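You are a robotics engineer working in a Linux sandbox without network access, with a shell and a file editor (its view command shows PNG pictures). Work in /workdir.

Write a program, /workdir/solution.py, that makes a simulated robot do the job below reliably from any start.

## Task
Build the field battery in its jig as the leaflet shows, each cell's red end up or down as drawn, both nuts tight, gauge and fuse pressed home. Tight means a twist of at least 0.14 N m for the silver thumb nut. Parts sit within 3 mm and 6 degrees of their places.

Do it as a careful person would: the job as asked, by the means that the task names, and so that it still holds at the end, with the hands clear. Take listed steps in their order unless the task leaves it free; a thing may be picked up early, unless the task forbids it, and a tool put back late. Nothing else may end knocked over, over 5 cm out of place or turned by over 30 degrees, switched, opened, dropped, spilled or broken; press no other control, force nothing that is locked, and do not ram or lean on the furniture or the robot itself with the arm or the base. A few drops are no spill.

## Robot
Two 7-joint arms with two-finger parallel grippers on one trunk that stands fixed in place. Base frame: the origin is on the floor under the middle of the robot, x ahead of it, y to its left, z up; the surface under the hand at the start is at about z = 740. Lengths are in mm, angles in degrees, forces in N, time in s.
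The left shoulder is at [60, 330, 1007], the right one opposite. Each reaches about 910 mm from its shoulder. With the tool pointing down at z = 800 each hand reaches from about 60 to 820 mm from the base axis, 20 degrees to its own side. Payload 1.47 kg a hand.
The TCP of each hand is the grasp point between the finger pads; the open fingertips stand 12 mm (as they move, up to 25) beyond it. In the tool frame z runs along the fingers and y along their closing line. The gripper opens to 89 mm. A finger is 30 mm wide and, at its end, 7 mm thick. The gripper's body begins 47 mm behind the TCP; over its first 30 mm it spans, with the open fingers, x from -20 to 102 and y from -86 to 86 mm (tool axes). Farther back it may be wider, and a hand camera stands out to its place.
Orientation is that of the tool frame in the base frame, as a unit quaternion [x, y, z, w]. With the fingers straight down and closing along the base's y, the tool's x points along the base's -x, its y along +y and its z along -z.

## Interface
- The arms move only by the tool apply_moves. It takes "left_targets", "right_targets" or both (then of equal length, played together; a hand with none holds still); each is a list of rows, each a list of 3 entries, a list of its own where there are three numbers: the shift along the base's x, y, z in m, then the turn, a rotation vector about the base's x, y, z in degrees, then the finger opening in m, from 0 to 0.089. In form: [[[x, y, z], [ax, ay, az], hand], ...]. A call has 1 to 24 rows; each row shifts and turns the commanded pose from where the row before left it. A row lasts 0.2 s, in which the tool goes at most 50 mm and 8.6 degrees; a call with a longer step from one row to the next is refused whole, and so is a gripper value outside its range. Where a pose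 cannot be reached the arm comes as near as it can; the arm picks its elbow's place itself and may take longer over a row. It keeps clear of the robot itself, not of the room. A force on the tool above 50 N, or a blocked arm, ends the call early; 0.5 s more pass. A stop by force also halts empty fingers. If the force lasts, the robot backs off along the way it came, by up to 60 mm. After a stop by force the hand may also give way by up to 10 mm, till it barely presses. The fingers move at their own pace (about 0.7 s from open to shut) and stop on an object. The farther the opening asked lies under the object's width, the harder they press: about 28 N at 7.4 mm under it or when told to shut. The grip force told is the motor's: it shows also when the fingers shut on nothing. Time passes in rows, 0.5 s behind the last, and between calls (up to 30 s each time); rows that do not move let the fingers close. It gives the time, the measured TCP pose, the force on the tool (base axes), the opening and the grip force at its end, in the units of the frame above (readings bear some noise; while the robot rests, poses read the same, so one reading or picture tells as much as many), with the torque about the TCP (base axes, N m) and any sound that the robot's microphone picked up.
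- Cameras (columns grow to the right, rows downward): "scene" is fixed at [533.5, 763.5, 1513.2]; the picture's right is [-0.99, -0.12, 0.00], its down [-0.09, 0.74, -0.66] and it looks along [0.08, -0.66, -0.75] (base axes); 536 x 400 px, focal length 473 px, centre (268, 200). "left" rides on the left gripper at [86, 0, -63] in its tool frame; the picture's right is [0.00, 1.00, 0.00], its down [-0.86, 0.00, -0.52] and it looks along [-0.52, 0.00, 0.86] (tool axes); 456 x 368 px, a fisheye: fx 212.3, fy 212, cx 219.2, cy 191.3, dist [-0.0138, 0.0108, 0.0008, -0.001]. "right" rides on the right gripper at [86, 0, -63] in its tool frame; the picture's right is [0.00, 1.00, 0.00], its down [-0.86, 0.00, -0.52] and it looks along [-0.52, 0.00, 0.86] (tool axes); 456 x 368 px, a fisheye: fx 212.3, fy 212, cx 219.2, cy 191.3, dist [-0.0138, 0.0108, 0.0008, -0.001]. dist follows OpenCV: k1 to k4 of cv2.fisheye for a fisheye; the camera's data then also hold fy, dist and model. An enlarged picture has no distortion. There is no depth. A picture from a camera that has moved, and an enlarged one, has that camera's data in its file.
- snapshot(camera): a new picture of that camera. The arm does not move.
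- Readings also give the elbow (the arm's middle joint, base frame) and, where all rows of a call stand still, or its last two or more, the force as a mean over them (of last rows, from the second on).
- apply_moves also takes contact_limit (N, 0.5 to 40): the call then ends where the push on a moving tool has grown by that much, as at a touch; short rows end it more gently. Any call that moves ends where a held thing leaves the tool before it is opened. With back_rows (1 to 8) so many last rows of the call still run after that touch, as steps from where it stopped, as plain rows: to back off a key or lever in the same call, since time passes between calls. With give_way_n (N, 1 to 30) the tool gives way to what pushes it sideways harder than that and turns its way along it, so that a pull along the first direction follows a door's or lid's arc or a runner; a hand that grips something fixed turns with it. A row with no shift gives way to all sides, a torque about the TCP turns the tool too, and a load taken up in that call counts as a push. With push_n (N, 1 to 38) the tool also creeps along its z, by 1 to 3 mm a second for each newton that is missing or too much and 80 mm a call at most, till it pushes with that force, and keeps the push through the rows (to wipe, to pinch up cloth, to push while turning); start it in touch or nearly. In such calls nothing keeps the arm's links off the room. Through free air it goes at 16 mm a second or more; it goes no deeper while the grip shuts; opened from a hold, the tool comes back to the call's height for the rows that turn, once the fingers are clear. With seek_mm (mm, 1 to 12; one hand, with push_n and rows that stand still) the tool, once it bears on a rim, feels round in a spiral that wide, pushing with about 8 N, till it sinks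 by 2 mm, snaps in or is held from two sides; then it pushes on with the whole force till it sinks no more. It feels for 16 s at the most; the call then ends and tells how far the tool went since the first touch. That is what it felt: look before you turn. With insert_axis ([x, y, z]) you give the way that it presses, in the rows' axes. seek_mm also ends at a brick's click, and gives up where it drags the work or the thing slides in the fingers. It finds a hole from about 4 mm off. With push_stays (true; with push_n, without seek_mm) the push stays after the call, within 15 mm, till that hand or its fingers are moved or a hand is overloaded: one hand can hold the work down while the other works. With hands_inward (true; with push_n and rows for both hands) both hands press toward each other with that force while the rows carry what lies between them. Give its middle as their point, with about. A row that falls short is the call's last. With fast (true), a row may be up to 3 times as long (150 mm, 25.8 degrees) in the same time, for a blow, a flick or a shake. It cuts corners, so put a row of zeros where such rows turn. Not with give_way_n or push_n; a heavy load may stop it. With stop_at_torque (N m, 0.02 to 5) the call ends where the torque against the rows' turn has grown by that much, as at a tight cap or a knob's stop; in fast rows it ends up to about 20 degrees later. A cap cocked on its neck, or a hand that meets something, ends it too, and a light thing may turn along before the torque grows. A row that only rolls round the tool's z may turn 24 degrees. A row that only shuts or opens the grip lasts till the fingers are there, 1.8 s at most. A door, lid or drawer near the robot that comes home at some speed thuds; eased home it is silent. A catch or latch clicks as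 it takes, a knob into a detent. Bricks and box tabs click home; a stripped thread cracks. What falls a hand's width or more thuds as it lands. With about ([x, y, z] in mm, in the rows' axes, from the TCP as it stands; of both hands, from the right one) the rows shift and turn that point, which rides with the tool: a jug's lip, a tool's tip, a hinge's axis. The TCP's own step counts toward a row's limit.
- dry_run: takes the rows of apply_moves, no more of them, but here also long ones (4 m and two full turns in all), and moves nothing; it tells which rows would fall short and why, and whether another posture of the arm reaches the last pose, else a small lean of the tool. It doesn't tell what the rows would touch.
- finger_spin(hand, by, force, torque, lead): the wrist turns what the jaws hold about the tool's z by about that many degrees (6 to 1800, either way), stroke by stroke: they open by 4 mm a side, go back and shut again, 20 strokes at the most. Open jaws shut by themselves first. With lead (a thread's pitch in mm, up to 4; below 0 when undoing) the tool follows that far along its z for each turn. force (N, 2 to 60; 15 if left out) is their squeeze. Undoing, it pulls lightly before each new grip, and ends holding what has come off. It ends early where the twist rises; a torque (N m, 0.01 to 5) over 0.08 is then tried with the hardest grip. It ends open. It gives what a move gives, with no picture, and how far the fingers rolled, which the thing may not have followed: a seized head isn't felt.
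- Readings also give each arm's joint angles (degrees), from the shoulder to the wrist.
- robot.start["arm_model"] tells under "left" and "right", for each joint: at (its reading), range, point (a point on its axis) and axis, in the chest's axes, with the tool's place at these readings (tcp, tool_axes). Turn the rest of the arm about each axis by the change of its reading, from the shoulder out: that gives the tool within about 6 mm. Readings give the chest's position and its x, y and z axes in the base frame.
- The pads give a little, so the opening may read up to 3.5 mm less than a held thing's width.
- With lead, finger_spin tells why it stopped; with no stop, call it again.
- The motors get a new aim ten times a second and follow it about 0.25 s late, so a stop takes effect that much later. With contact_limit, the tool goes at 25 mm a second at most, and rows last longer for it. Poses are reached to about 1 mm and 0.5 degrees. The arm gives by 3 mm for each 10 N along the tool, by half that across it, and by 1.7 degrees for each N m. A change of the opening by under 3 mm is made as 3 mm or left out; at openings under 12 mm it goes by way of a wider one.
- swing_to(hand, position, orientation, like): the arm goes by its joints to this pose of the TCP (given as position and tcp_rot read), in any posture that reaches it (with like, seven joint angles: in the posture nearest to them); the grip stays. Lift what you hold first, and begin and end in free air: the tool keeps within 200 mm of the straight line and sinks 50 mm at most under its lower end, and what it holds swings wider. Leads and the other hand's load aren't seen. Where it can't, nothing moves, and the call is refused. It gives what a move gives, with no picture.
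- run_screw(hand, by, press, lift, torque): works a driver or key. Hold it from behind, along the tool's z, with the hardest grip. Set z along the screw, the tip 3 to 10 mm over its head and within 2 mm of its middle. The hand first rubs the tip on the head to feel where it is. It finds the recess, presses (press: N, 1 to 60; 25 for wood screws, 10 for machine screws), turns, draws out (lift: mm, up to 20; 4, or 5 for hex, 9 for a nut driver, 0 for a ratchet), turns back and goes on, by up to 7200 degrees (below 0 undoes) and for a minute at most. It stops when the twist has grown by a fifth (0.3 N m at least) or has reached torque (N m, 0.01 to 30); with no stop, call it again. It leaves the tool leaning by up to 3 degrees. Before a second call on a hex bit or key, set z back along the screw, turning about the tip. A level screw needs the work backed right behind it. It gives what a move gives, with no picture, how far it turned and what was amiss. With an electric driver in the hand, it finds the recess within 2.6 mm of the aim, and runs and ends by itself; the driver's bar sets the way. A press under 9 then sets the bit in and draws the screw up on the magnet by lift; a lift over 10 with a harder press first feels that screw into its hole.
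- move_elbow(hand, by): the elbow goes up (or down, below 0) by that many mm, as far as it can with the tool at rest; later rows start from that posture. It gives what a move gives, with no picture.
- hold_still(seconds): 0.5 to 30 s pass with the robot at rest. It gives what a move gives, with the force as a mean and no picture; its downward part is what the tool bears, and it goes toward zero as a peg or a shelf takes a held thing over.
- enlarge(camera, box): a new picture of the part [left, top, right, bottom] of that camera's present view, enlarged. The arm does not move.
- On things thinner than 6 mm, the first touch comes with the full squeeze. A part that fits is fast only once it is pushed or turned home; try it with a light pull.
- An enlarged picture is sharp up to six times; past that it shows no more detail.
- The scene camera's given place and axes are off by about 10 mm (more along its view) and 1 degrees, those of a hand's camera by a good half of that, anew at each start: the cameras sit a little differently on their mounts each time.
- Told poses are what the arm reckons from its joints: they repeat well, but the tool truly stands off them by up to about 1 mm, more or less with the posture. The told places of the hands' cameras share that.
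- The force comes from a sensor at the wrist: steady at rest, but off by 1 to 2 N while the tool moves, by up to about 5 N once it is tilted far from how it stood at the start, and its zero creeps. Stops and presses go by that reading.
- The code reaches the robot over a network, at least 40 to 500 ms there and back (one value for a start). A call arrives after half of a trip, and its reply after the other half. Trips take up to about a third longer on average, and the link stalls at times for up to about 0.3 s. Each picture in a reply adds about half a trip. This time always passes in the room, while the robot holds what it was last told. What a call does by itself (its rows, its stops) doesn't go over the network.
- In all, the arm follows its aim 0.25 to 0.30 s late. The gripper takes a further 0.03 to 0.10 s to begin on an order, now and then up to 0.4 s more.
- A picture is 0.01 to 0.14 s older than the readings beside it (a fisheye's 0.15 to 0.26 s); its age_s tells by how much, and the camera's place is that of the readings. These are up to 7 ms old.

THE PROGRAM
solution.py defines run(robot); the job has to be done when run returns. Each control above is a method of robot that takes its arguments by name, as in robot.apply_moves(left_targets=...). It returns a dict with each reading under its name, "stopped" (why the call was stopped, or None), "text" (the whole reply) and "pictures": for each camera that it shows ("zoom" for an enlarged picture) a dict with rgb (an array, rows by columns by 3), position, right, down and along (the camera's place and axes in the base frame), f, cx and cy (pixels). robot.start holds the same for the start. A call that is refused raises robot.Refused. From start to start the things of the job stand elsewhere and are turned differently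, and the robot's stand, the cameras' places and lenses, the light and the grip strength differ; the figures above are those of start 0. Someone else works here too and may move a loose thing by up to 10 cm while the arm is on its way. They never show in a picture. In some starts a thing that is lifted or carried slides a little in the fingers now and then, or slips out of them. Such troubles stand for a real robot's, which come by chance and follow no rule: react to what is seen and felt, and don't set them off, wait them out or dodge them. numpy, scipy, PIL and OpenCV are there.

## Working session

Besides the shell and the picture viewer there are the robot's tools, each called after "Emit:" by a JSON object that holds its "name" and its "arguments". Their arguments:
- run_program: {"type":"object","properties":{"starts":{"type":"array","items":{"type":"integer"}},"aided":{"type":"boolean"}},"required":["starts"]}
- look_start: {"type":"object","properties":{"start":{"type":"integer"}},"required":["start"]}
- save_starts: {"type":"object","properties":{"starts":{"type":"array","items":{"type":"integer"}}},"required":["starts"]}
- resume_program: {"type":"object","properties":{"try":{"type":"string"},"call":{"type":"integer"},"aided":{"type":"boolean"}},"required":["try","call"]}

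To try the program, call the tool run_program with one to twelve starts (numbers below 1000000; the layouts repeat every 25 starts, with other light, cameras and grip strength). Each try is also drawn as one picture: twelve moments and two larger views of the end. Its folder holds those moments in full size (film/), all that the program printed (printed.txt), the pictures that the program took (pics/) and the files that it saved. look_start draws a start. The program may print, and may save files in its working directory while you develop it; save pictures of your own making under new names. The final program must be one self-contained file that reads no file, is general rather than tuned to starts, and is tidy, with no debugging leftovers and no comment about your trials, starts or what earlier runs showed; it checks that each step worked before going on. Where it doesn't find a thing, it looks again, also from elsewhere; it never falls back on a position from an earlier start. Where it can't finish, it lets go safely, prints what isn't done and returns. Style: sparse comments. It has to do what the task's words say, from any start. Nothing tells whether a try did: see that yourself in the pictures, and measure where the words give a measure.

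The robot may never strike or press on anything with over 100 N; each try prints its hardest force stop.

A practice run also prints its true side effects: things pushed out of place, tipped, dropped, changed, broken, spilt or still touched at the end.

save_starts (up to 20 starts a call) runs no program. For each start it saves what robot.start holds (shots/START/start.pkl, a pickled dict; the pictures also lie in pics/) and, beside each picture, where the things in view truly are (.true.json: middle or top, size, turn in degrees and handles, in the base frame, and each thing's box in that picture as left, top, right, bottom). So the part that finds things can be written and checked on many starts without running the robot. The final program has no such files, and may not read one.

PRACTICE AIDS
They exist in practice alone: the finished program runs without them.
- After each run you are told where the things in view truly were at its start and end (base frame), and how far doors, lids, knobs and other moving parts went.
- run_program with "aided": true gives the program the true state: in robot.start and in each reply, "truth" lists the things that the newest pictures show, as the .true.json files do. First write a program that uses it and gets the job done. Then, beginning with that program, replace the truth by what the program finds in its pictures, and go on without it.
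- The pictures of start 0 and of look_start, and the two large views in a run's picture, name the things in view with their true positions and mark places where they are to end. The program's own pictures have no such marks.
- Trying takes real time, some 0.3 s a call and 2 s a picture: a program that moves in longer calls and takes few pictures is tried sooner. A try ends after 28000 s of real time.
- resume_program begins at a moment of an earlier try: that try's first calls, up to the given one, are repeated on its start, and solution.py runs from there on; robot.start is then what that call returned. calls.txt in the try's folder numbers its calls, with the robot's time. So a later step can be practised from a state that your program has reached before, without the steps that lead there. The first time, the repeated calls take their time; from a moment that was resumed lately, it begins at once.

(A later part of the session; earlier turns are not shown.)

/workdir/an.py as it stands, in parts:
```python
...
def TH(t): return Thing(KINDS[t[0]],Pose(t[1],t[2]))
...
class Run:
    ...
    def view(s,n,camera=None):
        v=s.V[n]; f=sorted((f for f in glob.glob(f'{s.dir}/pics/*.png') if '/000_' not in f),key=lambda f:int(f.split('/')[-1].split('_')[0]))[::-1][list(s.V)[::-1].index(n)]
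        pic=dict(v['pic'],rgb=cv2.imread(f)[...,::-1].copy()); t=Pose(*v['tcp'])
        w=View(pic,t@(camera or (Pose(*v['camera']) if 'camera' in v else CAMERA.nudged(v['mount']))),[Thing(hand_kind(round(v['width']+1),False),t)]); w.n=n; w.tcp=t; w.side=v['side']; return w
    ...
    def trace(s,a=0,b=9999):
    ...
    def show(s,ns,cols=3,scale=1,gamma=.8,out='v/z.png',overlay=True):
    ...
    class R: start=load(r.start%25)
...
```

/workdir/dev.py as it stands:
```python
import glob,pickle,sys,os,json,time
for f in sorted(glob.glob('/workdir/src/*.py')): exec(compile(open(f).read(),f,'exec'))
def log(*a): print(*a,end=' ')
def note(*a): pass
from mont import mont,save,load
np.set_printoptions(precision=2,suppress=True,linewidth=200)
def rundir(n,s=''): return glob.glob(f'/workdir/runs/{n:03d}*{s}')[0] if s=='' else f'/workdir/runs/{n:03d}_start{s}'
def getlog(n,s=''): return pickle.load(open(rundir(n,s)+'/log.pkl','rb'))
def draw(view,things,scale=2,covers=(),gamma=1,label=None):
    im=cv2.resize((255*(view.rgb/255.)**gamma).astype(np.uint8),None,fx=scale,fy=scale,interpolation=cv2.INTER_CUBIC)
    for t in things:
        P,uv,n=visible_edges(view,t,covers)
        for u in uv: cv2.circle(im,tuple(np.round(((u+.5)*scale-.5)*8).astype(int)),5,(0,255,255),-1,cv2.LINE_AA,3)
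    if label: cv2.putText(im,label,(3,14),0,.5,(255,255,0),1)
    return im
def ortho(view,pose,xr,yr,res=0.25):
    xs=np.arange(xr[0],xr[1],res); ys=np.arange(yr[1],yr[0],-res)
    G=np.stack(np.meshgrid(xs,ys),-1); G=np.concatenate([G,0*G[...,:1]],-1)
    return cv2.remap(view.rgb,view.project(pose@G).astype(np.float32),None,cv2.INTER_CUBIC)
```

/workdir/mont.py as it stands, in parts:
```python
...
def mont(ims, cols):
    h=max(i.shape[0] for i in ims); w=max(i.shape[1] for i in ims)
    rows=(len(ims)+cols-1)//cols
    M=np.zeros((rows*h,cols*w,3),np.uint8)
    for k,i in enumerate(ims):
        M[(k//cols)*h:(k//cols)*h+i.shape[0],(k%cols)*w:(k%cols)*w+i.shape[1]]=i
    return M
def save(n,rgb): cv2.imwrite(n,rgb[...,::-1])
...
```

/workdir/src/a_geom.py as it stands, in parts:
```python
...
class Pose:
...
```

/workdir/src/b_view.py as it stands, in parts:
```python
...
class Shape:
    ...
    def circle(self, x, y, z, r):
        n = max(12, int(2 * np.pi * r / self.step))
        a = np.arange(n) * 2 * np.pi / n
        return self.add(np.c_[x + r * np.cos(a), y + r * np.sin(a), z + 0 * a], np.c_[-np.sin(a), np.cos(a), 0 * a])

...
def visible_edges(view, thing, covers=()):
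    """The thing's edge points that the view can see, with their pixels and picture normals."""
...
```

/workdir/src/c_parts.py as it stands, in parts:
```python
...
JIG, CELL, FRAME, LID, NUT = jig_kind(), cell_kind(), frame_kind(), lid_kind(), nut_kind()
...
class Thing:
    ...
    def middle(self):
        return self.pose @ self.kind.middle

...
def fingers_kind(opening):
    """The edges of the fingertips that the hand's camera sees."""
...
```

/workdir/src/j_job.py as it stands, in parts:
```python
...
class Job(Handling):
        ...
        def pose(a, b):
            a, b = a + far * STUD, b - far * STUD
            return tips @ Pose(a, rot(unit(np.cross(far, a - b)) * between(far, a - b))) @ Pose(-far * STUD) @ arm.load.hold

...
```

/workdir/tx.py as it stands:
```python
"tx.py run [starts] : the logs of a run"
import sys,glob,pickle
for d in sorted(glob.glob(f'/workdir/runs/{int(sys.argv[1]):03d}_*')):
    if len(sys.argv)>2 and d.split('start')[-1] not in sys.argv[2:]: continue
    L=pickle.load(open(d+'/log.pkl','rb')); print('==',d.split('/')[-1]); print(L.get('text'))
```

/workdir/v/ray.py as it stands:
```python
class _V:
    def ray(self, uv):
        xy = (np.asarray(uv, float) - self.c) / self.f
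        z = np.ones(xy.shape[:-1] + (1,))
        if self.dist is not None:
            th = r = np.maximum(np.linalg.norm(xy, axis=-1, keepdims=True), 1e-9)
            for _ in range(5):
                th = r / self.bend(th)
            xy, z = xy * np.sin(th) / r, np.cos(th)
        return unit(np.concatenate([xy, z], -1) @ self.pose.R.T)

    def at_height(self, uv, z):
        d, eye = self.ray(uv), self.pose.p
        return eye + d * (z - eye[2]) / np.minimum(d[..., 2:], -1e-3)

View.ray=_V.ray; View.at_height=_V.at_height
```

```bash
cd /workdir && python tx.py 028 60 | head -14 | cut -c1-400; python tx.py 028 66 | head -12 | cut -c1-300;  python tx.py 028 67 | head -22 | cut -c1-300
```

```text
== 028_start60
cal 0.98 [0.8, -2.8, 8.0] [0.2, -0.3, -0.6] cal 0.67 [10.1, -6.4, -2.5] [1.5, 0.2, 1.6] cal 0.77 [4.3, -5.9, 11.0] [-0.1, -0.5, -0.2] jig 0.36 0.98 [707.0, -19.7, 740.0] [-0.0, -0.0, -102.5] rac1.48 tra2.04 fra1.84 lid1.67 blu2.27 red2.11 gau2.04 fus2.44 cel1.74 cel1.67 cel1.63 cel1.61 cel1.59 cel1.55 cel1.50 cel1.27 bla2.28 nut1.86 nut1.86 
pick cell right 2.9 tilt 30 @60 s0.86 r0.29 s0.88 s0.90 s0.82 m0.71 SLID 0.92 [-1.2  0.1  1.7] [ 0. -0.  0.] a0.90 m0.91 a0.86 in -4.2 end 0.0 s0.76 
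pick cell left 2.7 tilt 20 @87 s0.90 r0.34 s0.83 s0.83 s0.85 m0.96 a0.96 m0.92 a0.79 in -4.1 end 0.5 s0.87 
pick cell right 2.0 tilt 20 @115 s0.92 r0.30 s0.88 s0.85 s0.84 m0.93 a0.97 m0.92 a0.89 in -1.6 SEEK [ 0.8  0.9 -0.5] end -0.3 s0.87 
pick cell left 2.5 tilt 20 @143 s0.90 r0.29 s0.86 s0.86 s0.77 m0.89 a0.90 m0.88 a0.76 in -3.8 end 0.4 s0.90 
pick cell left 4.1 tilt 40 @172 s0.91 r0.53 s0.83 s0.77 s0.80 m0.53 SLID 0.87 [-0.1 -0.1  0.8] [0. 0. 0.] a0.83 m0.90 a0.88 in -3.7 end 1.6 s0.83 
pick cell left 4.2 tilt 20 @197 s0.78 r0.61 s0.82 s0.81 s0.74 m0.87 a0.90 m0.91 a0.85 in -3.8 end 0.0 s0.78 
pick cell left 13.3 tilt 20 @221 s0.69 r0.14 s0.71 s0.76 s0.70 m0.50 a0.60 m0.48 SLID 0.58 [-0.4  0.  -0.2] [ 0. -0.  0.] a0.67 in -3.9 end -3.9 s0.71 
pick cell left 1.1 tilt 0 @245 s0.86 r0.32 s0.77 s0.75 s0.73 
TROUBLE the cell slipped out of the fingers @258 cel1.80 
pick cell left 5.9 tilt 20 @262 s0.88 r0.56 s0.84 s0.87 s0.88 m0.91 a0.74 m0.90 a0.77 in 17.1 SEEK [ 6.  -2.9 29.8] end 29.9 m0.58 SLID 0.79 [ 3.1 -0.  -1.3] [-0. -1. -0.] a0.76 m0.85 a0.78 in 14.7 SEEK [ 5.2 -5.5 27.3] end 27.3 m0.59 SLID 0.73 [-0.2 -0.  -1. ] [-0. -1. -0.] a0.78 m0.72 a0.83 in 15.0 SEEK [1.8 0.7 5.8] end 5.7 s0.72 
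pick frame right 3.4 tilt 20 @307 s0.95 s0.94 s0.93 s0.95 
TROUBLE the frame slipped out of the fingers @324 fra1.84 
== 028_start66
cal 0.92 [-3.8, -5.9, -6.2] [1.0, 0.2, -0.2] cal 0.97 [-0.0, -3.9, -0.7] [-0.0, -0.7, -0.3] jig 0.35 0.89 [707.1, -21.9, 740.0] [-0.0, -0.0, -102.8] rac1.47 tra2.04 fra1.82 lid1.65 blu2.38 red2.24 gau2.09 fus2.30 cel1.72 cel1.67 cel1.65 cel1.59 cel1.58 cel1.52 cel1.52 cel1.51 bla2.29 nut2.22 nut2.17
pick cell right 2.9 tilt 30 @55 s0.91 r0.31 s0.92 s0.83 s0.81 m0.90 a0.86 m0.88 a0.86 in -3.6 end 0.1 s0.82 
pick cell left 2.7 tilt 20 @82 s0.95 r0.33 s0.91 s0.88 s0.80 m0.94 a0.92 m0.90 a0.82 in -4.7 end 0.0 s0.87 
pick cell left 2.4 tilt 30 @110 s0.94 r0.29 s0.87 s0.77 s0.86 m0.89 a0.96 m0.92 a0.85 in -3.9 end 0.1 s0.92 
pick cell left 2.5 tilt 20 @134 s0.94 r0.31 s0.86 s0.91 s0.91 m0.94 a0.96 m0.86 a0.87 in -1.9 SEEK [-1.   0.1 -0.5] end -0.4 s0.93 
pick cell right 3.2 tilt 30 @158 s0.94 r0.63 s0.74 s0.71 s0.70 m0.89 a0.83 m0.85 a0.82 in -3.5 end 0.2 s0.67 
pick cell left 4.2 tilt 20 @186 s0.87 r0.53 s0.81 s0.80 s0.80 m0.88 a0.94 m0.89 a0.85 in -4.3 end 0.0 s0.92 
pick cell left 1.1 tilt 0 @214 s0.96 r0.25 s0.93 s0.90 s0.84 m0.87 h0.93 h0.93 h0.89 m0.82 a0.94 m0.85 a0.85 in -3.8 end 1.8 s0.73 
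pick cell left 1.1 tilt 0 @259 s0.97 r0.28 s0.95 s0.92 s0.87 m0.46 h0.60 h0.64 h0.53 m0.60 a0.89 m0.63 a0.86 in -4.7 end -4.6 s0.29 UNSEEN cel1.88 
TROUBLE the cell did not stay in its place @313 
pick cell right 5.3 tilt 20 @313 s0.68 r-0.22 
== 028_start67
cal 0.96 [2.1, 0.6, 6.5] [-0.0, 0.3, -0.2] cal 0.98 [-6.2, -2.8, -3.2] [-0.5, 0.0, -0.1] jig 0.36 0.99 [705.7, 28.9, 740.0] [-0.0, -0.0, -102.7] NOSWING NOSWING NOSWING NOSWING NOSWING NOSWING NOSWING rac1.44 tra2.08 fra1.83 lid1.94 blu2.39 red2.24 gau1.89 fus2.35 cel1.95 cel1.85 cel1.76 cel1.70 cel
pick cell left 2.9 tilt 20 @62 s0.97 r0.26 s0.93 s0.94 s0.79 m0.93 a0.94 m0.93 a0.91 in -3.9 end -0.2 s0.97 
pick cell left 2.7 tilt 10 @89 s0.97 r0.34 s0.97 s0.83 s0.88 m0.90 a0.97 m0.87 a0.84 in -4.3 end -0.1 s0.97 
pick cell right 2.0 tilt 20 @113 s0.95 r0.40 s0.87 s0.81 s0.87 m0.97 a0.96 m0.97 a0.88 in -4.3 end 0.0 s0.88 
pick cell left 2.4 tilt 20 @141 s0.96 r0.25 s0.97 s0.97 s0.90 m0.74 SLID 0.92 [-0.3  0.   1.2] [-0. -0. -0.] a0.97 m0.94 a0.90 in -4.2 end -0.4 s0.97 
pick cell left 4.1 tilt 30 @169 s0.95 r0.71 s0.93 s0.97 s0.78 
TROUBLE the cell slipped out of the fingers @181 cel1.68 
pick cell left 4.1 tilt 30 @186 s0.94 r0.66 s0.95 s0.89 s0.86 m0.91 a0.84 m0.94 a0.90 in -4.2 end 0.3 s0.97 
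pick cell left 3.8 tilt 10 @210 s0.97 r0.60 s0.94 s0.96 s0.85 m0.87 a0.94 m0.87 a0.89 in -4.2 end 0.0 s0.96 
pick cell left 2.1 tilt 20 @234 s0.95 r0.38 s0.94 s0.95 s0.83 
TROUBLE the cell slipped out of the fingers @248 cel2.22 
pick cell left 2.4 tilt 30 @254 s0.95 r0.31 s0.94 s0.94 s0.88 m0.96 NOSWING h0.95 h0.95 h0.91 m0.93 a0.90 m0.96 a0.89 in -4.1 end 2.1 s0.84 
pick cell left 8.4 tilt 60 @302 s0.82 r0.47 s0.91 s0.85 s0.91 
TROUBLE the cell slipped out of the fingers @319 cel2.22 
pick cell left 8.4 tilt 60 @324 s0.83 r0.46 s0.92 s0.93 s0.86 
TROUBLE the cell slipped out of the fingers @336 cel2.23 
pick cell left 8.4 tilt 60 @342 s0.89 r0.44 s0.90 s0.95 s0.91 
TROUBLE the cell slipped out of the fingers @354 cel2.23 
pick cell left 8.4 tilt 60 @359 s0.82 r0.50 s0.92 s0.93 s0.80 m0.94 a0.95 m0.91 a0.91 in -4.6 end -0.9 s0.89 
pick frame right 3.5 tilt 30 @384 s0.99 s0.26 
TROUBLE the frame is not where it was @392 fra1.76 
```

```bash
cd /workdir && cat src/c_parts.py
```

```text
# ---------------------------------------------------------------- the parts

TABLE = 740.0
STUD = 86.0
CUPS = [(36.0 * i, 31.0 * j) for i in (-1.5, -0.5, 0.5, 1.5) for j in (0.5, -0.5)]
UPRIGHT, OVERTURNED = np.eye(3), rot([180, 0, 0])
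ON_SIDE, ON_END = rot([90, 0, 0]), rot([0, 90, 0])


class Kind:
    """A part in its own axes: z up and from 0, as it sits in the battery (a cell with its red end up)."""

    def __init__(self, name, shape, size, colour=None, turns=2, marks=(), rests=(UPRIGHT,), patch=None):
        self.name, self.shape, self.size, self.colour = name, shape, np.array(size, float), colour
        self.turns, self.marks, self.rests = turns, marks, rests
        self.middle = Z * size[2] / 2
        self.patch = np.array(patch or (self.middle, size), float)
        self.low, self.high = (np.array([f(s, 0) for s in shape.solids]) for f in (np.min, np.max))
        self.cloud = np.concatenate(shape.solids)

    def resting(self, rest, x, y, yaw, level=TABLE):
        R = rot([0, 0, yaw]) @ rest
        return Pose(np.array([x, y, level + abs(R[2]) @ self.size / 2]) - R @ self.middle, R)

    def likenesses(self):
        return [flat(0, 0, 0, 360 * i / self.turns) for i in range(self.turns)]


def jig_kind():
    s = Shape().rect(0, 0, 7.1, 199, 61).rect(0, 0, 7.1, 226, 84).solid(0, 0, 226, 84, 0, 7)
    for x, y in CUPS:
        s.circle(x, y, 21, 13.1).circle(x, y, 21, 9.35).circle(x, y, 8.3, 6.25).tube(x, y, 13.1, 8, 21, 9.35, False)
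    for x in (-STUD, STUD):
        s.tube(x, 0, 6.85, 8, 59).circle(x, 0, 59, 6.85).tube(x, 0, 2.45, 59, 108).circle(x, 0, 108, 2.0)
    return Kind("jig", s, (226, 84, 21), marks=[((-86, -20, 16), "yellow")])


def cell_kind():
    s = Shape(1.5).tube(0, 0, 9.05, 0.5, 64.1)
    for z, r in ((0, 7.1), (0.6, 9.08), (52.5, 9.05), (64, 9.1), (64.75, 4.45), (65, 3.1)):
        s.circle(0, 0, z, r)
    marks = []
    for d in (X, Y, -X, -Y):
        marks += [(6.7 * d + 64.1 * Z, "red"), (9.1 * d + 58 * Z, "red"), (3 * d - 0.1 * Z, "grey")]
        marks += [(9.1 * d + z * Z, "teal") for z in (8, 25, 42)]
    return Kind("cell", s, (18, 18, 65), "cell", 24, marks, (UPRIGHT, OVERTURNED, ON_END))


def frame_kind():
    s = Shape().solid(0, 0, 158, 58, 0, 6)
    for x, y in CUPS:
        s.circle(x, y, 13.2, 13.2).circle(x, y, 13.2, 9.6)
    for x in (-STUD, STUD):
        s.circle(x, 0, 13.2, 2.7).circle(x, 0, 13.2, 8.4).tube(x, 0, 8.4, 0, 13.2, 2.7, False)
    for x, size in ((-54, 27), (54, 27), (0, 63)):
        s.rect(x, 0, 17.2, size, 58).rect(x, 0, 17.2, size - 3, 55)
        for j in (-1, 1):
            s.solid(x, j * 28.25, size, 1.5, 0, 17.2).solid(x + j * (size / 2 - 0.75), 0, 1.5, 58, 0, 17.2)
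    return Kind("frame", s, (160, 58, 17.2), "orange", marks=[((x, 0, 13.2), "orange") for x in (-91.5, 91.5)])


def block_kind(colour, length):
    s, size = Shape(1.5).box(0, 0, length + 0.1, 52.1, 0.3, 13.8), (length, 52, 14)
    marks = [((x, y, 14), colour) for x in (-7, 7) for y in (-16, 16)] + [((0, y, 14), "bright") for y in (-3, 3) if length < 30]
    if colour == "black":
        return Kind("black block", s, size, "bright", 2, marks, patch=((0, 0, 14), (10, 5, 0)))
    return Kind(colour + " block", s, size, colour, 2, marks)


def lid_kind():
    s = Shape().box(0, 0, 196, 44, 0, 9.1).box(-36, 0, 18, 5.6, 9.1, 17).rect(-36, 0, 17, 16, 3.2)
    for j in (-1, 1):
        s.circle(j * STUD, 0, 9.1, 2.8).box(22, 8 * j, 26.5, 5.3, 9.1, 17.3).rect(22, 8 * j, 17.3, 23.8, 3)
    marks = [((x, y, 17.2), "red") for x in (-42, -36, -30) for y in (-2, 2)]
    return Kind("lid", s, (196, 44, 9.1), "red", 1, marks, patch=((-36, 0, 13), (19, 9, 8)))


def nut_kind():
    s = Shape(1.0).tube(0, 0, 10.7, 0, 12, 2.8)
    for z in (0, 12):
        s.circle(0, 0, z, 10.7).add(*Shape(0.3).circle(0, 0, z, 2.8).edges(Z))
    return Kind("nut", s, (21.4, 21.4, 12), "bright", 24, [((0, 0, z), "black") for z in (0, 12)])


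def gauge_kind():
    s = Shape(1.0).box(0, 0, 39.7, 25.3, 5.7, 18).rect(-5, 0, 18.2, 24.2, 12.2).circle(14.1, 0, 19, 3.03)
    s.solid(0, 8, 22, 2, 0, 6).solid(0, -8, 22, 2, 0, 6)
    return Kind("gauge", s, (40, 26, 18), "green", 1, [((14.1, 0, 19), "bright")])


def fuse_kind():
    s = Shape(1.0).box(0, 0, 18.8, 4.5, 6.5, 19.4)
    for x in (-4.6, 4.6):
        s.solid(x, 0, 5.4, 0.8, 0, 6.5).line([x - 2.7, 0, 0], [x + 2.7, 0, 0])
        s.line([x - 2.7, 0, 0], [x - 2.7, 0, 6.5]).line([x + 2.7, 0, 0], [x + 2.7, 0, 6.5])
    marks = [((x, y, z), "yellow") for x in (-6, 6) for y in (-3, 3) for z in (10, 17)]
    marks += [((x, y, 2), "grey") for x in (-4.7, 4.7) for y in (-0.5, 0.5)]
    return Kind("fuse", s, (19, 6, 20), "yellow", 2, marks, (ON_SIDE,), ((0, 0, 13), (19, 6, 13)))


def rack_kind():
    s = Shape().box(0, 0, 83, 155, 0, 6)
    for x in (-24, 24):
        for y in (-60, -20, 20, 60):
            s.circle(x, y, 21, 13).circle(x, y, 21, 10.5).tube(x, y, 13, 6, 21, 10.5, False)
    return Kind("rack", s, (83, 155, 6), "bright")


def tray_kind():
    s = Shape().box(0, 0, 60, 100, 0, 4).box(0, 25, 33, 29, 4, 12).box(0, -29, 25, 13, 4, 12)
    return Kind("tray", s, (60, 100, 4), "pink", 1)


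JIG, CELL, FRAME, LID, NUT = jig_kind(), cell_kind(), frame_kind(), lid_kind(), nut_kind()
RED, BLUE, BLACK = block_kind("red", 23), block_kind("blue", 59), block_kind("black", 23)
GAUGE, FUSE, RACK, TRAY = gauge_kind(), fuse_kind(), rack_kind(), tray_kind()
LEAFLET = Kind("leaflet", Shape(8.0).box(0, 1, 420, 2, 0, 297), (420, 2, 297))
COUNTS = {FRAME: 1, LID: 1, BLUE: 1, RED: 1, GAUGE: 1, FUSE: 1, CELL: 8, BLACK: 1, NUT: 2}


class Thing:
    def __init__(self, kind, pose):
        self.kind, self.pose = kind, pose

    @property
    def middle(self):
        return self.pose @ self.kind.middle

    @property
    def extent(self):
        return abs(self.pose.R) @ self.kind.size

    @property
    def cloud(self):
        return self.pose @ self.kind.cloud

    @property
    def bottom(self):
        k = self.kind
        return self.pose.p[2] + np.minimum(k.low * self.pose.R[2], k.high * self.pose.R[2]).sum(1).min()

    def gap(self, points, far=25.0):
        """Distance from this thing's boxes to the nearest of the points."""
        low, high, p = self.kind.low, self.kind.high, self.pose.inv @ points
        p = p[np.all((p > low.min(0) - far) & (p < high.max(0) + far), 1), None]
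        return min(far, np.sqrt((np.maximum(low - p, p - high).clip(0) ** 2).sum(-1).min(initial=far ** 2)))


def tip_depth(opening):
    """How far the fingertips stand beyond the TCP."""
    return np.sqrt(3600 - (opening / 2 - 7) ** 2) - 35


@cache
def hand_kind(opening, whole=True):
    """The gripper (if whole, with its camera and the wrist) as boxes in the tool's axes."""
    s, w, t = Shape(5.0), opening / 2, tip_depth(opening)
    for j in (-1, 1):
        s.solid(0, j * (w + 3.5), 32, 7, t - 40, t).solid(0, j * (w + 10), 18, 7, t - 46, t - 6)
        s.solid(0, j * (w + 13), 28, 14, t - 56, t - 38).solid(0, j * (w + 24), 28, 22, t - 64, t - 47)
        s.solid(0, j * (w + 32), 28, 28, t - 84, t - 57)
    s.solid(0, 0, 52, 104, -70, -44)
    if whole:
        s.solid(0, 0, 74, 108, -150, -70).solid(-44, 0, 28, 60, -120, -80).solid(0, 0, 92, 92, -290, -150)
        s.solid(94, 0, 40, 44, -92, -58).solid(60, 0, 60, 24, -135, -85)
    return Kind("hand", s, (0, 0, 0))


def fingers_kind(opening):
    """The edges of the fingertips that the hand's camera sees."""
    s, w, t = Shape(1.0), opening / 2, tip_depth(opening)
    for j in (-1, 1):
        s.solid(0, j * (w + 4), 28, 5, t - 38, t - 3)
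        s.line([-14.5, j * w, t - 6], [-14.5, j * w, t - 35]).line([-11, j * w, t - 1.4], [13, j * w, t - 1.4])
        s.line([15.9, j * (w + 7), t - 3], [15.9, j * (w + 7), t - 15])
        for z in (t - 2.45, t - 39.8):
            s.line([15.9, j * (w + 3), z], [15.9, j * (w + 6.4), z])
    return Kind("fingers", s, (0, 0, 0))
```

```bash
cd /workdir && cat > t29.py <<'E'
from an import *
r=Run(28,60); r.trace(221,245)
ns=[n for n in r.V if 221<n<=246]; print(ns)
r.show(ns,cols=4,scale=.7)
st=[m for m in r.marks if m['tag']=='survey'][0]['state']
for t in st['loose']:
    t=TH(t)
    if t.kind is CELL: print(t.middle.round(), t.pose.R[2,2].round())
E
python t29.py 2>&1 | cut -c1-200
```

```text
221 enlarge
  -- step6
222 apply l 18 d=-105.9,345.2,0.1 w=109 g=34  > 587.3,347.5,896.8 F=-0.1,0.7,0.7 M=-0.15,0.02,-0.04 w=34.0 g=0.0 
223 enlarge
224 apply l 5 d=7.1,4.3,-102.7 w=1 g=34 {'contact_limit': 6} > 594.6,352.2,794.3 F=-0.1,0.7,0.8 M=-0.15,0.01,-0.03 w=34.0 g=0.1 
225 enlarge
226 apply l 4 d=-1.9,0.8,-12.4 w=3 g=34 {'contact_limit': 6} > 592.6,352.7,781.6 F=-0.2,0.5,0.8 M=-0.12,0.00,-0.03 w=34.0 g=0.1 
227 enlarge
228 apply l 4 d=-0.5,-1.6,-1.0 w=3 g=34 {'contact_limit': 6} > 592.0,351.5,781.0 F=0.0,0.8,0.5 M=-0.13,0.01,-0.02 w=34.0 g=0.1 
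229 apply l 3 d=0.1,-0.1,-2.1 w=0 g=34 {'contact_limit': 3} > 592.2,351.5,779.0 F=-0.2,0.8,0.7 M=-0.16,0.00,-0.04 w=34.0 g=0.1 
230 apply l 1 d=0.0,0.0,0.0 w=0 g=6  > 592.4,351.3,778.8 F=-0.3,0.5,0.5 M=-0.09,-0.02,-0.04 w=18.1 g=27.9 
231 apply l 2 d=0.0,0.0,0.0 w=0 g=6  > 592.4,351.3,778.8 F=-0.3,0.6,0.6 M=-0.12,-0.02,-0.04 w=18.1 g=27.5 
232 enlarge
233 apply l 3 d=0.0,0.0,20.0 w=0 g=6  > 592.4,351.9,799.0 F=-0.2,0.9,0.1 M=-0.16,-0.01,-0.05 w=18.1 g=27.6 
234 apply l 6 d=0.0,0.4,108.0 w=0 g=6  > 592.8,352.0,906.9 F=-0.2,0.9,0.0 M=-0.15,-0.02,-0.05 w=18.1 g=27.6 
235 apply l 19 d=89.2,-420.0,6.1 w=124 g=6  > 682.3,-68.8,913.4 F=1.5,1.1,-1.5 M=-0.12,-0.07,-0.21 w=18.1 g=27.9 
236 enlarge
237 apply l 6 d=-0.5,-0.6,-101.2 w=1 g=6 {'contact_limit': 6} > 681.7,-69.3,812.3 F=1.6,1.1,-1.2 M=-0.10,-0.01,-0.21 w=18.1 g=28.0 
238 enlarge
239 apply l 1 d=1.0,-1.1,-1.8 w=0 g=6  > 682.7,-70.3,810.0 F=1.5,1.0,-1.2 M=-0.09,-0.02,-0.19 w=18.1 g=27.9 
240 apply l 7 d=-0.1,0.1,-7.0 w=0 g=6 {'contact_limit': 3} > 682.4,-70.3,803.3 F=1.5,0.9,-1.4 M=-0.10,-0.05,-0.17 w=18.1 g=28.0 
241 apply l 3 d=0.0,0.0,-6.1 w=0 g=6 {'contact_limit': 5} > 682.6,-70.1,797.6 F=1.5,0.7,-1.5 M=-0.08,-0.06,-0.16 w=18.1 g=28.1 
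242 apply l 8 d=0.0,0.0,-7.4 w=0 g=6 {'contact_limit': 3} > 682.7,-70.4,790.3 F=1.7,0.9,-1.4 M=-0.10,-0.04,-0.17 w=18.1 g=27.6 
243 apply l 1 d=0.0,0.0,0.0 w=0 g=22  > 682.7,-70.5,790.3 F=1.4,1.0,-1.1 M=-0.11,-0.08,-0.18 w=22.8 g=0.0 
244 apply l 6 d=0.2,-0.3,106.3 w=0 g=22  > 682.6,-70.9,895.9 F=1.5,1.2,-1.0 M=-0.12,-0.06,-0.21 w=22.8 g=0.1 
245 enlarge
[223, 225, 227, 232, 236, 238, 245]
[627. 120. 772.] 1.0
[683. 128. 772.] 1.0
[562. 187. 772.] 1.0
[518. 207. 772.] 1.0
[668. 389. 772.] 1.0
[685. 262. 778.] -1.0
[741. 233. 778.] -1.0
[594. 359. 749.] 0.0
```

View /workdir/v/z.png

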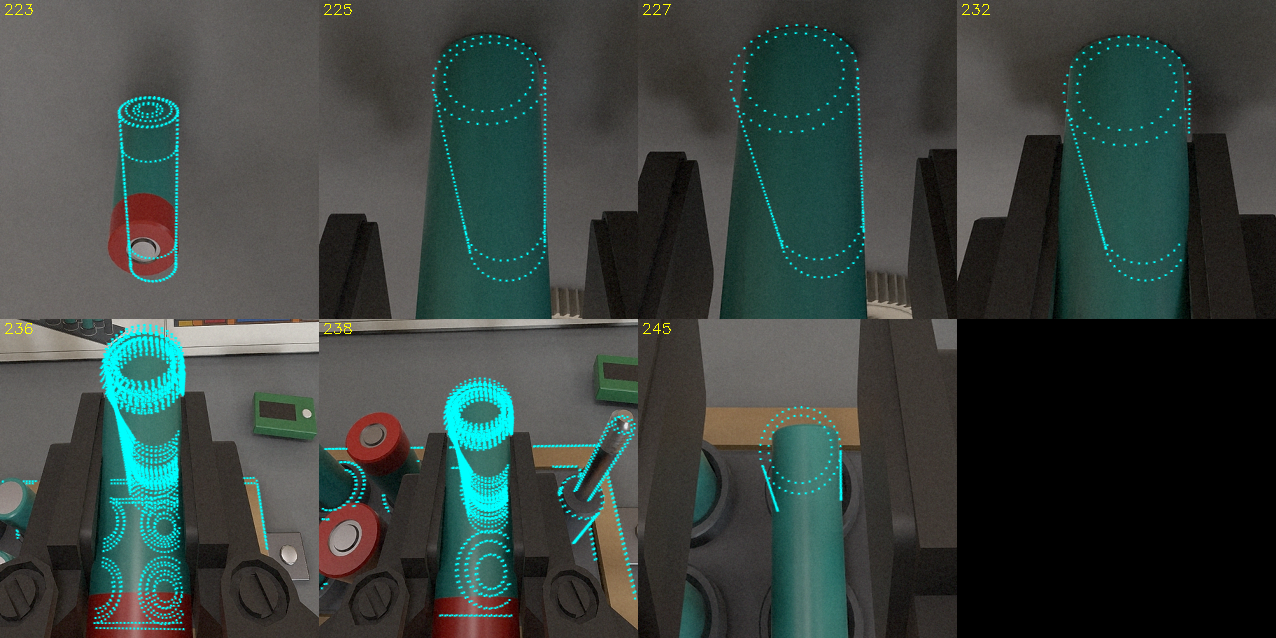

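```bash
cd /workdir && cat > t29.py <<'E'
from an import *
r=Run(28,66); r.trace(268,312)
ns=[n for n in r.V if 268<n<=315]; print(ns)
r.fits=[f for i,f in enumerate(r.fits) if i+1==len(r.fits) or r.fits[i+1]['views']!=f['views'] or r.fits[i+1]['after'][0]!=f['after'][0]]
r.show(ns[:12],cols=4,scale=.7)
E
python t29.py 2>&1 | cut -c1-200
```

```text
268 apply l 4 d=-0.1,0.0,-32.1 w=0 g=34 {'contact_limit': 6} > 588.8,392.4,804.5 F=0.6,-0.2,0.2 M=0.04,0.10,-0.01 w=33.9 g=0.0 
269 enlarge
270 apply l 4 d=-0.2,0.1,-0.9 w=0 g=34 {'contact_limit': 6} > 588.9,392.3,803.8 F=0.7,-0.1,0.2 M=0.04,0.12,-0.01 w=33.9 g=0.1 
271 apply l 2 d=-0.2,0.1,-2.0 w=0 g=34 {'contact_limit': 3} > 588.6,393.3,801.5 F=0.6,-0.4,0.0 M=0.07,0.09,-0.01 w=33.9 g=0.1 
272 apply l 1 d=0.0,0.0,0.0 w=0 g=6  > 588.2,393.1,801.4 F=0.7,-0.3,0.1 M=0.09,0.10,-0.01 w=18.2 g=27.5 
273 apply l 2 d=0.0,0.0,0.0 w=0 g=6  > 588.3,393.1,801.5 F=0.5,-0.5,0.0 M=0.08,0.08,-0.01 w=18.2 g=28.3 
274 enlarge
275 apply l 3 d=0.0,0.0,20.0 w=0 g=6  > 588.5,392.8,821.9 F=0.7,-0.4,-0.6 M=0.07,0.11,-0.01 w=18.2 g=28.2 
276 apply l 6 d=0.2,-0.1,107.1 w=0 g=6  > 587.8,392.8,928.6 F=0.7,-0.5,-0.9 M=0.10,0.12,-0.02 w=17.9 g=28.3 
277 apply l 2 d=-0.5,0.0,60.1 w=0 g=6  > 587.7,392.8,989.5 F=0.4,0.0,-0.8 M=0.01,0.08,-0.01 w=17.9 g=28.2 
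278 swing l 0 d=0.0,0.0,0.0 w=0 g=0  > 520.0,53.3,1021.4 F=-1.2,-0.9,0.1 M=0.12,0.07,0.21 w=17.9 g=28.1 
279 apply l 4 d=65.6,-25.5,-31.0 w=0 g=6  > 586.4,27.9,990.0 F=-1.0,-0.7,0.1 M=0.12,0.07,0.18 w=17.9 g=28.7 
280 enlarge
281 swing r 0 d=0.0,0.0,0.0 w=0 g=0  > 670.3,-120.5,989.7 F=3.0,-1.1,-1.4 M=0.09,0.04,0.38 w=25.9 g=0.1 
282 apply r 3 d=-0.3,-0.5,-0.0 w=0 g=34  > 669.8,-121.8,989.7 F=2.7,-0.9,-1.1 M=0.05,0.03,0.35 w=33.9 g=0.0 
283 apply r 4 d=-37.5,65.1,-0.0 w=0 g=34 {'contact_limit': 6} > 632.3,-56.7,989.5 F=3.0,-1.3,-1.5 M=0.11,0.04,0.37 w=33.9 g=0.0 
284 enlarge
285 apply r 3 d=-21.0,26.4,1.6 w=1 g=34 {'contact_limit': 6} > 611.6,-29.3,991.2 F=3.1,-1.1,-1.3 M=0.08,0.02,0.39 w=33.9 g=0.0 
286 enlarge
287 apply r 1 d=-1.4,-1.8,-1.6 w=0 g=34  > 609.9,-31.8,989.8 F=3.0,-1.3,-1.5 M=0.10,0.03,0.37 w=33.9 g=0.0 
288 apply r 1 d=0.0,0.0,0.0 w=0 g=6  > 610.0,-31.8,990.2 F=3.1,-1.4,-0.5 M=0.10,0.05,0.32 w=18.2 g=27.3 
289 apply r 2 d=0.0,0.0,0.0 w=0 g=6  > 609.9,-31.8,990.3 F=3.3,-1.2,-0.2 M=0.15,0.02,0.33 w=18.2 g=28.1 
290 apply l 1 d=0.0,0.0,0.0 w=0 g=34  > 586.3,28.0,989.7 F=-0.8,-0.7,0.6 M=0.10,0.07,0.16 w=33.9 g=0.0 
291 apply l 2 d=0.0,0.0,0.0 w=0 g=34  > 586.2,28.0,989.6 F=-1.0,-0.7,0.7 M=0.11,0.07,0.18 w=33.9 g=0.0 
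292 enlarge
293 apply l 6 d=-54.6,95.4,-0.7 w=0 g=34  > 531.7,123.1,989.7 F=-0.8,-0.9,0.7 M=0.12,0.06,0.18 w=33.9 g=0.1 
294 apply l 1 d=0.4,-0.1,3.1 w=0 g=34  > 531.8,122.3,993.0 F=-0.8,-0.7,0.7 M=0.10,0.07,0.15 w=33.9 g=0.0 
295 swing l 0 d=0.0,0.0,0.0 w=0 g=0  > 260.0,630.6,1120.4 F=0.7,-0.1,-0.3 M=0.04,0.11,-0.01 w=33.9 g=0.1 
296 apply l 3 d=0.0,-0.6,-0.4 w=0 g=34  > 259.8,629.9,1120.1 F=0.8,-0.1,-0.2 M=0.04,0.11,-0.01 w=33.9 g=0.1 
297 apply r 2 d=-69.6,-9.7,28.3 w=0 g=6  > 540.2,-41.8,1018.0 F=3.0,-1.5,-1.5 M=0.03,0.02,0.35 w=18.2 g=27.8 
298 swing r 0 d=0.0,0.0,0.0 w=0 g=0  > 526.9,-82.6,1052.0 F=1.2,0.0,-1.0 M=-0.01,0.17,-0.02 w=18.2 g=28.6 
299 apply r 7 d=149.3,12.5,-120.0 w=0 g=6  > 676.9,-70.9,932.1 F=1.2,-0.1,-1.1 M=0.01,0.17,-0.03 w=18.2 g=27.5 
300 enlarge
301 apply r 6 d=-1.1,0.2,-101.1 w=0 g=6 {'contact_limit': 6} > 675.3,-70.2,831.1 F=1.0,0.2,-0.6 M=-0.04,0.15,-0.02 w=18.2 g=27.5 
302 enlarge
303 apply r 1 d=0.0,0.2,-2.1 w=0 g=6  > 675.3,-69.9,828.6 F=1.3,-0.3,-0.7 M=0.05,0.19,-0.01 w=18.2 g=27.9 
304 apply r 7 d=0.0,-0.0,-6.9 w=0 g=6 {'contact_limit': 3} > 675.7,-70.2,821.2 F=1.4,0.1,-0.6 M=-0.03,0.21,-0.01 w=18.2 g=27.8 
305 apply r 3 d=0.0,0.0,-5.3 w=0 g=6 {'contact_limit': 5} > 675.3,-70.1,816.7 F=1.3,0.0,-0.5 M=0.00,0.20,-0.03 w=18.2 g=27.8 
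306 apply r 8 d=0.0,0.0,-7.8 w=0 g=6 {'contact_limit': 3} > 675.3,-70.4,808.3 F=1.4,0.3,-0.8 M=-0.04,0.20,-0.04 w=18.2 g=27.7 
307 apply r 1 d=0.0,0.0,0.0 w=0 g=22  > 675.3,-70.4,808.5 F=1.5,0.0,-0.5 M=0.00,0.20,-0.03 w=22.1 g=0.0 
308 apply r 5 d=-0.1,-0.3,87.0 w=0 g=22  > 675.2,-70.2,895.6 F=1.4,0.3,-0.5 M=-0.05,0.19,-0.03 w=22.1 g=0.0 
309 enlarge
310 apply r 10 d=-98.4,-15.8,88.2 w=44 g=22  > 577.0,-86.3,983.0 F=2.2,0.4,-1.0 M=-0.05,0.20,0.00 w=22.1 g=0.0 
311 enlarge
312 apply r 15 d=28.8,109.5,19.1 w=91 g=22  > 606.1,23.0,1002.4 F=1.4,0.3,-0.3 M=-0.04,0.18,-0.08 w=22.1 g=0.1 
[269, 274, 280, 284, 286, 292, 300, 302, 309, 311, 313, 315]
```

View /workdir/v/z.png

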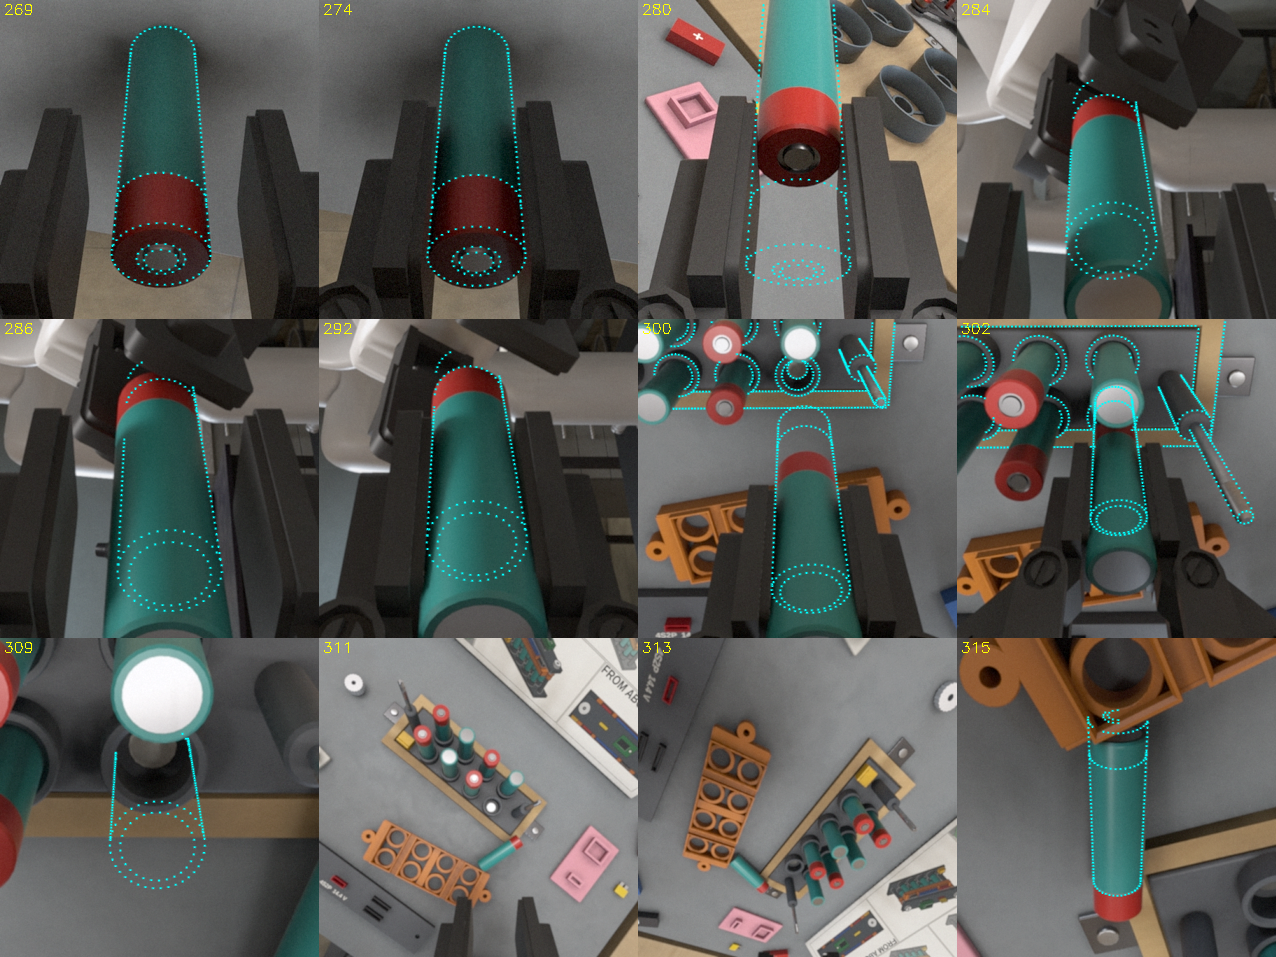

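```bash
cd /workdir && cat > t29.py <<'E'
from an import *
ims=[]
for s in (62,60):
    r=Run(28,s); ns=[n for n,v in r.V.items() if n<=20 and v['side']=='left'][:6 if s==62 else 3]; print(ns)
    for n in ns:
        v=r.view(n); v.fingers=[]; im=draw(v,[],.7,gamma=.7,label=f'{s} {n}')
        F=[f for f in r.fits if n in f['views']][-1:]
        for f in F:
            P,uv,_=visible_edges(v,Thing(fingers_kind(r.V[n]['width']),Pose(*f['after'][1:])),[])
            for u in uv: cv2.circle(im,tuple(np.round(((u+.5)*.7-.5)*8).astype(int)),4,(0,255,255),-1,cv2.LINE_AA,3)
        ims.append(im)
save('v/z.png',mont(ims,3))
E
python t29.py 2>&1 | cut -c1-200; cat src/b_view.py | sed -n 1,125p
```

```text
[8, 9, 10, 13, 14, 15]
[8, 9, 10]

# ---------------------------------------------------------------- pictures

HUES = {"red": (0, 11, 0.5), "orange": (21, 8, 0.55), "yellow": (49, 9, 0.5), "green": (130, 24, 0.22),
        "teal": (175, 16, 0.3), "blue": (220, 16, 0.3), "pink": (347, 10, 0.22)}


class View:
    """A picture, the pose of its camera, and the fingers that hide a part of it."""

    def __init__(self, pic, pose, fingers):
        self.rgb, self.pose, self.fingers = pic["rgb"], pose, fingers
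        self.f = np.array([pic["f"], pic.get("fy", pic["f"])], float)
        self.c = np.array([pic["cx"], pic["cy"]], float) - 0.5
        self.dist = pic["dist"] if pic.get("model") == "fisheye" else None
        self.grey = np.full(3, 110.0)

    @cached_property
    def tone(self):
        return cv2.GaussianBlur(np.log(self.rgb.astype(np.float32) + 25), (0, 0), 0.7)

    @cached_property
    def colours(self):
        """How well each pixel fits each colour (0 to 1), judged against the table's grey."""
        rgb = cv2.GaussianBlur(self.rgb.astype(np.float32), (0, 0), 0.8) / self.grey.astype(np.float32)
        hue, sat, val = cv2.split(cv2.cvtColor(rgb, cv2.COLOR_RGB2HSV))

        def above(x, a, b):
            return np.clip((x - a) / (b - a), 0, 1).astype(np.float32)

        maps = {name: above(abs(wrap(hue - h)), spread + 4, spread - 2) * above(sat, s - 0.06, s + 0.06) * above(val, 0.12, 0.22)
                for name, (h, spread, s) in HUES.items()}
        maps["cell"] = np.maximum(maps["red"], maps["teal"])
        maps["grey"] = above(sat, 0.3, 0.15)
        maps["black"] = above(val, 1.3, 0.4) * above(sat * val, 0.25, 0.15)
        maps["bright"] = above(val, 1.0, 1.5) * above(sat, 0.35, 0.2)
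        return maps

    def bend(self, th):
        return 1 + sum(k * th ** (2 * i + 2) for i, k in enumerate(self.dist))

    def project(self, points):
        q = self.pose.inv @ points
        if self.dist is None:
            return self.c + self.f * q[..., :2] / np.maximum(q[..., 2:], 1e-3)
        r = np.maximum(np.linalg.norm(q[..., :2], axis=-1, keepdims=True), 1e-9)
        th = np.arctan2(r, q[..., 2:])
        return self.c + self.f * q[..., :2] * th * self.bend(th) / r

    def inside(self, uv, margin=2):
        h, w = self.rgb.shape[:2]
        return np.all((uv >= margin) & (uv <= np.array([w, h]) - 1 - margin), -1)

    def unhidden(self, points, covers=()):
        eye, free = self.pose.p, np.ones(len(points), bool)
        for cover in [*covers, *self.fingers]:
            if free.any():
                back = cover.pose.inv
                free[free] = ~cover.kind.shape.hides(back @ points[free], back @ eye)
        return free

    def uncovered(self, covers):
        """A map that is 0 where the covers or the fingers fill the picture."""
        free = np.ones(self.rgb.shape[:2], np.uint8)
        for cover in [*covers, *self.fingers]:
            for solid in cover.kind.shape.solids:
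                points = cover.pose @ solid
                points = points[(self.pose.inv @ points)[:, 2] > 15]
                if len(points) > 2:
                    cv2.fillConvexPoly(free, cv2.convexHull(self.project(points).clip(-9999, 9999).astype(np.int32)), 0)
        return free

    def sample(self, image, uv):
        uv = np.asarray(uv, np.float32)
        n = uv.size // 2
        grid = np.resize(uv.reshape(-1, 2), (n // 1024 + 1, 1024, 2))
        out = cv2.remap(image, grid, None, cv2.INTER_LINEAR, borderMode=cv2.BORDER_REPLICATE)
        return out.reshape((-1,) + image.shape[2:])[:n].reshape(uv.shape[:-1] + image.shape[2:])


class Shape:
    """Edges to look for, and the boxes and upright tubes that hide them."""

    def __init__(self, step=2.0):
        self.step = step
        self.points, self.tangents = np.zeros((0, 3)), np.zeros((0, 3))
        self.boxes, self.tubes, self.barrels = [], [], []

    def add(self, points, tangents):
        self.points = np.r_[self.points, points]
        self.tangents = np.r_[self.tangents, np.broadcast_to(tangents, np.shape(points))]
        return self

    def line(self, a, b):
        a, b = np.array(a, float), np.array(b, float)
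        n = max(1, int(norm(b - a) / self.step))
        return self.add(a + (b - a) * ((np.arange(n) + 0.9) / (n + 0.8))[:, None], unit(b - a))

    def rect(self, x, y, z, lx, ly):
        c = [[x + i * lx / 2, y + j * ly / 2, z] for i, j in ((1, 1), (-1, 1), (-1, -1), (1, -1))]
        for k in range(4):
            self.line(c[k - 1], c[k])
        return self

    def circle(self, x, y, z, r):
        n = max(12, int(2 * np.pi * r / self.step))
        a = np.arange(n) * 2 * np.pi / n
        return self.add(np.c_[x + r * np.cos(a), y + r * np.sin(a), z + 0 * a], np.c_[-np.sin(a), np.cos(a), 0 * a])

    def solid(self, x, y, lx, ly, z0, z1):
        self.boxes.append(([x - lx / 2, y - ly / 2, z0], [x + lx / 2, y + ly / 2, z1]))
        return self

    def box(self, x, y, lx, ly, z0, z1, foot=True):
        self.rect(x, y, z1, lx, ly).solid(x, y, lx, ly, z0, z1)
        if foot:
            self.rect(x, y, z0, lx, ly)
        for i in (-0.5, 0.5):
            for j in (-0.5, 0.5):
                self.line([x + i * lx, y + j * ly, z0], [x + i * lx, y + j * ly, z1])
        return self

    def tube(self, x, y, r, z0, z1, bore=0.0, sides=True):
        self.tubes.append((x, y, r, z0, z1, bore))
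        if sides:
```

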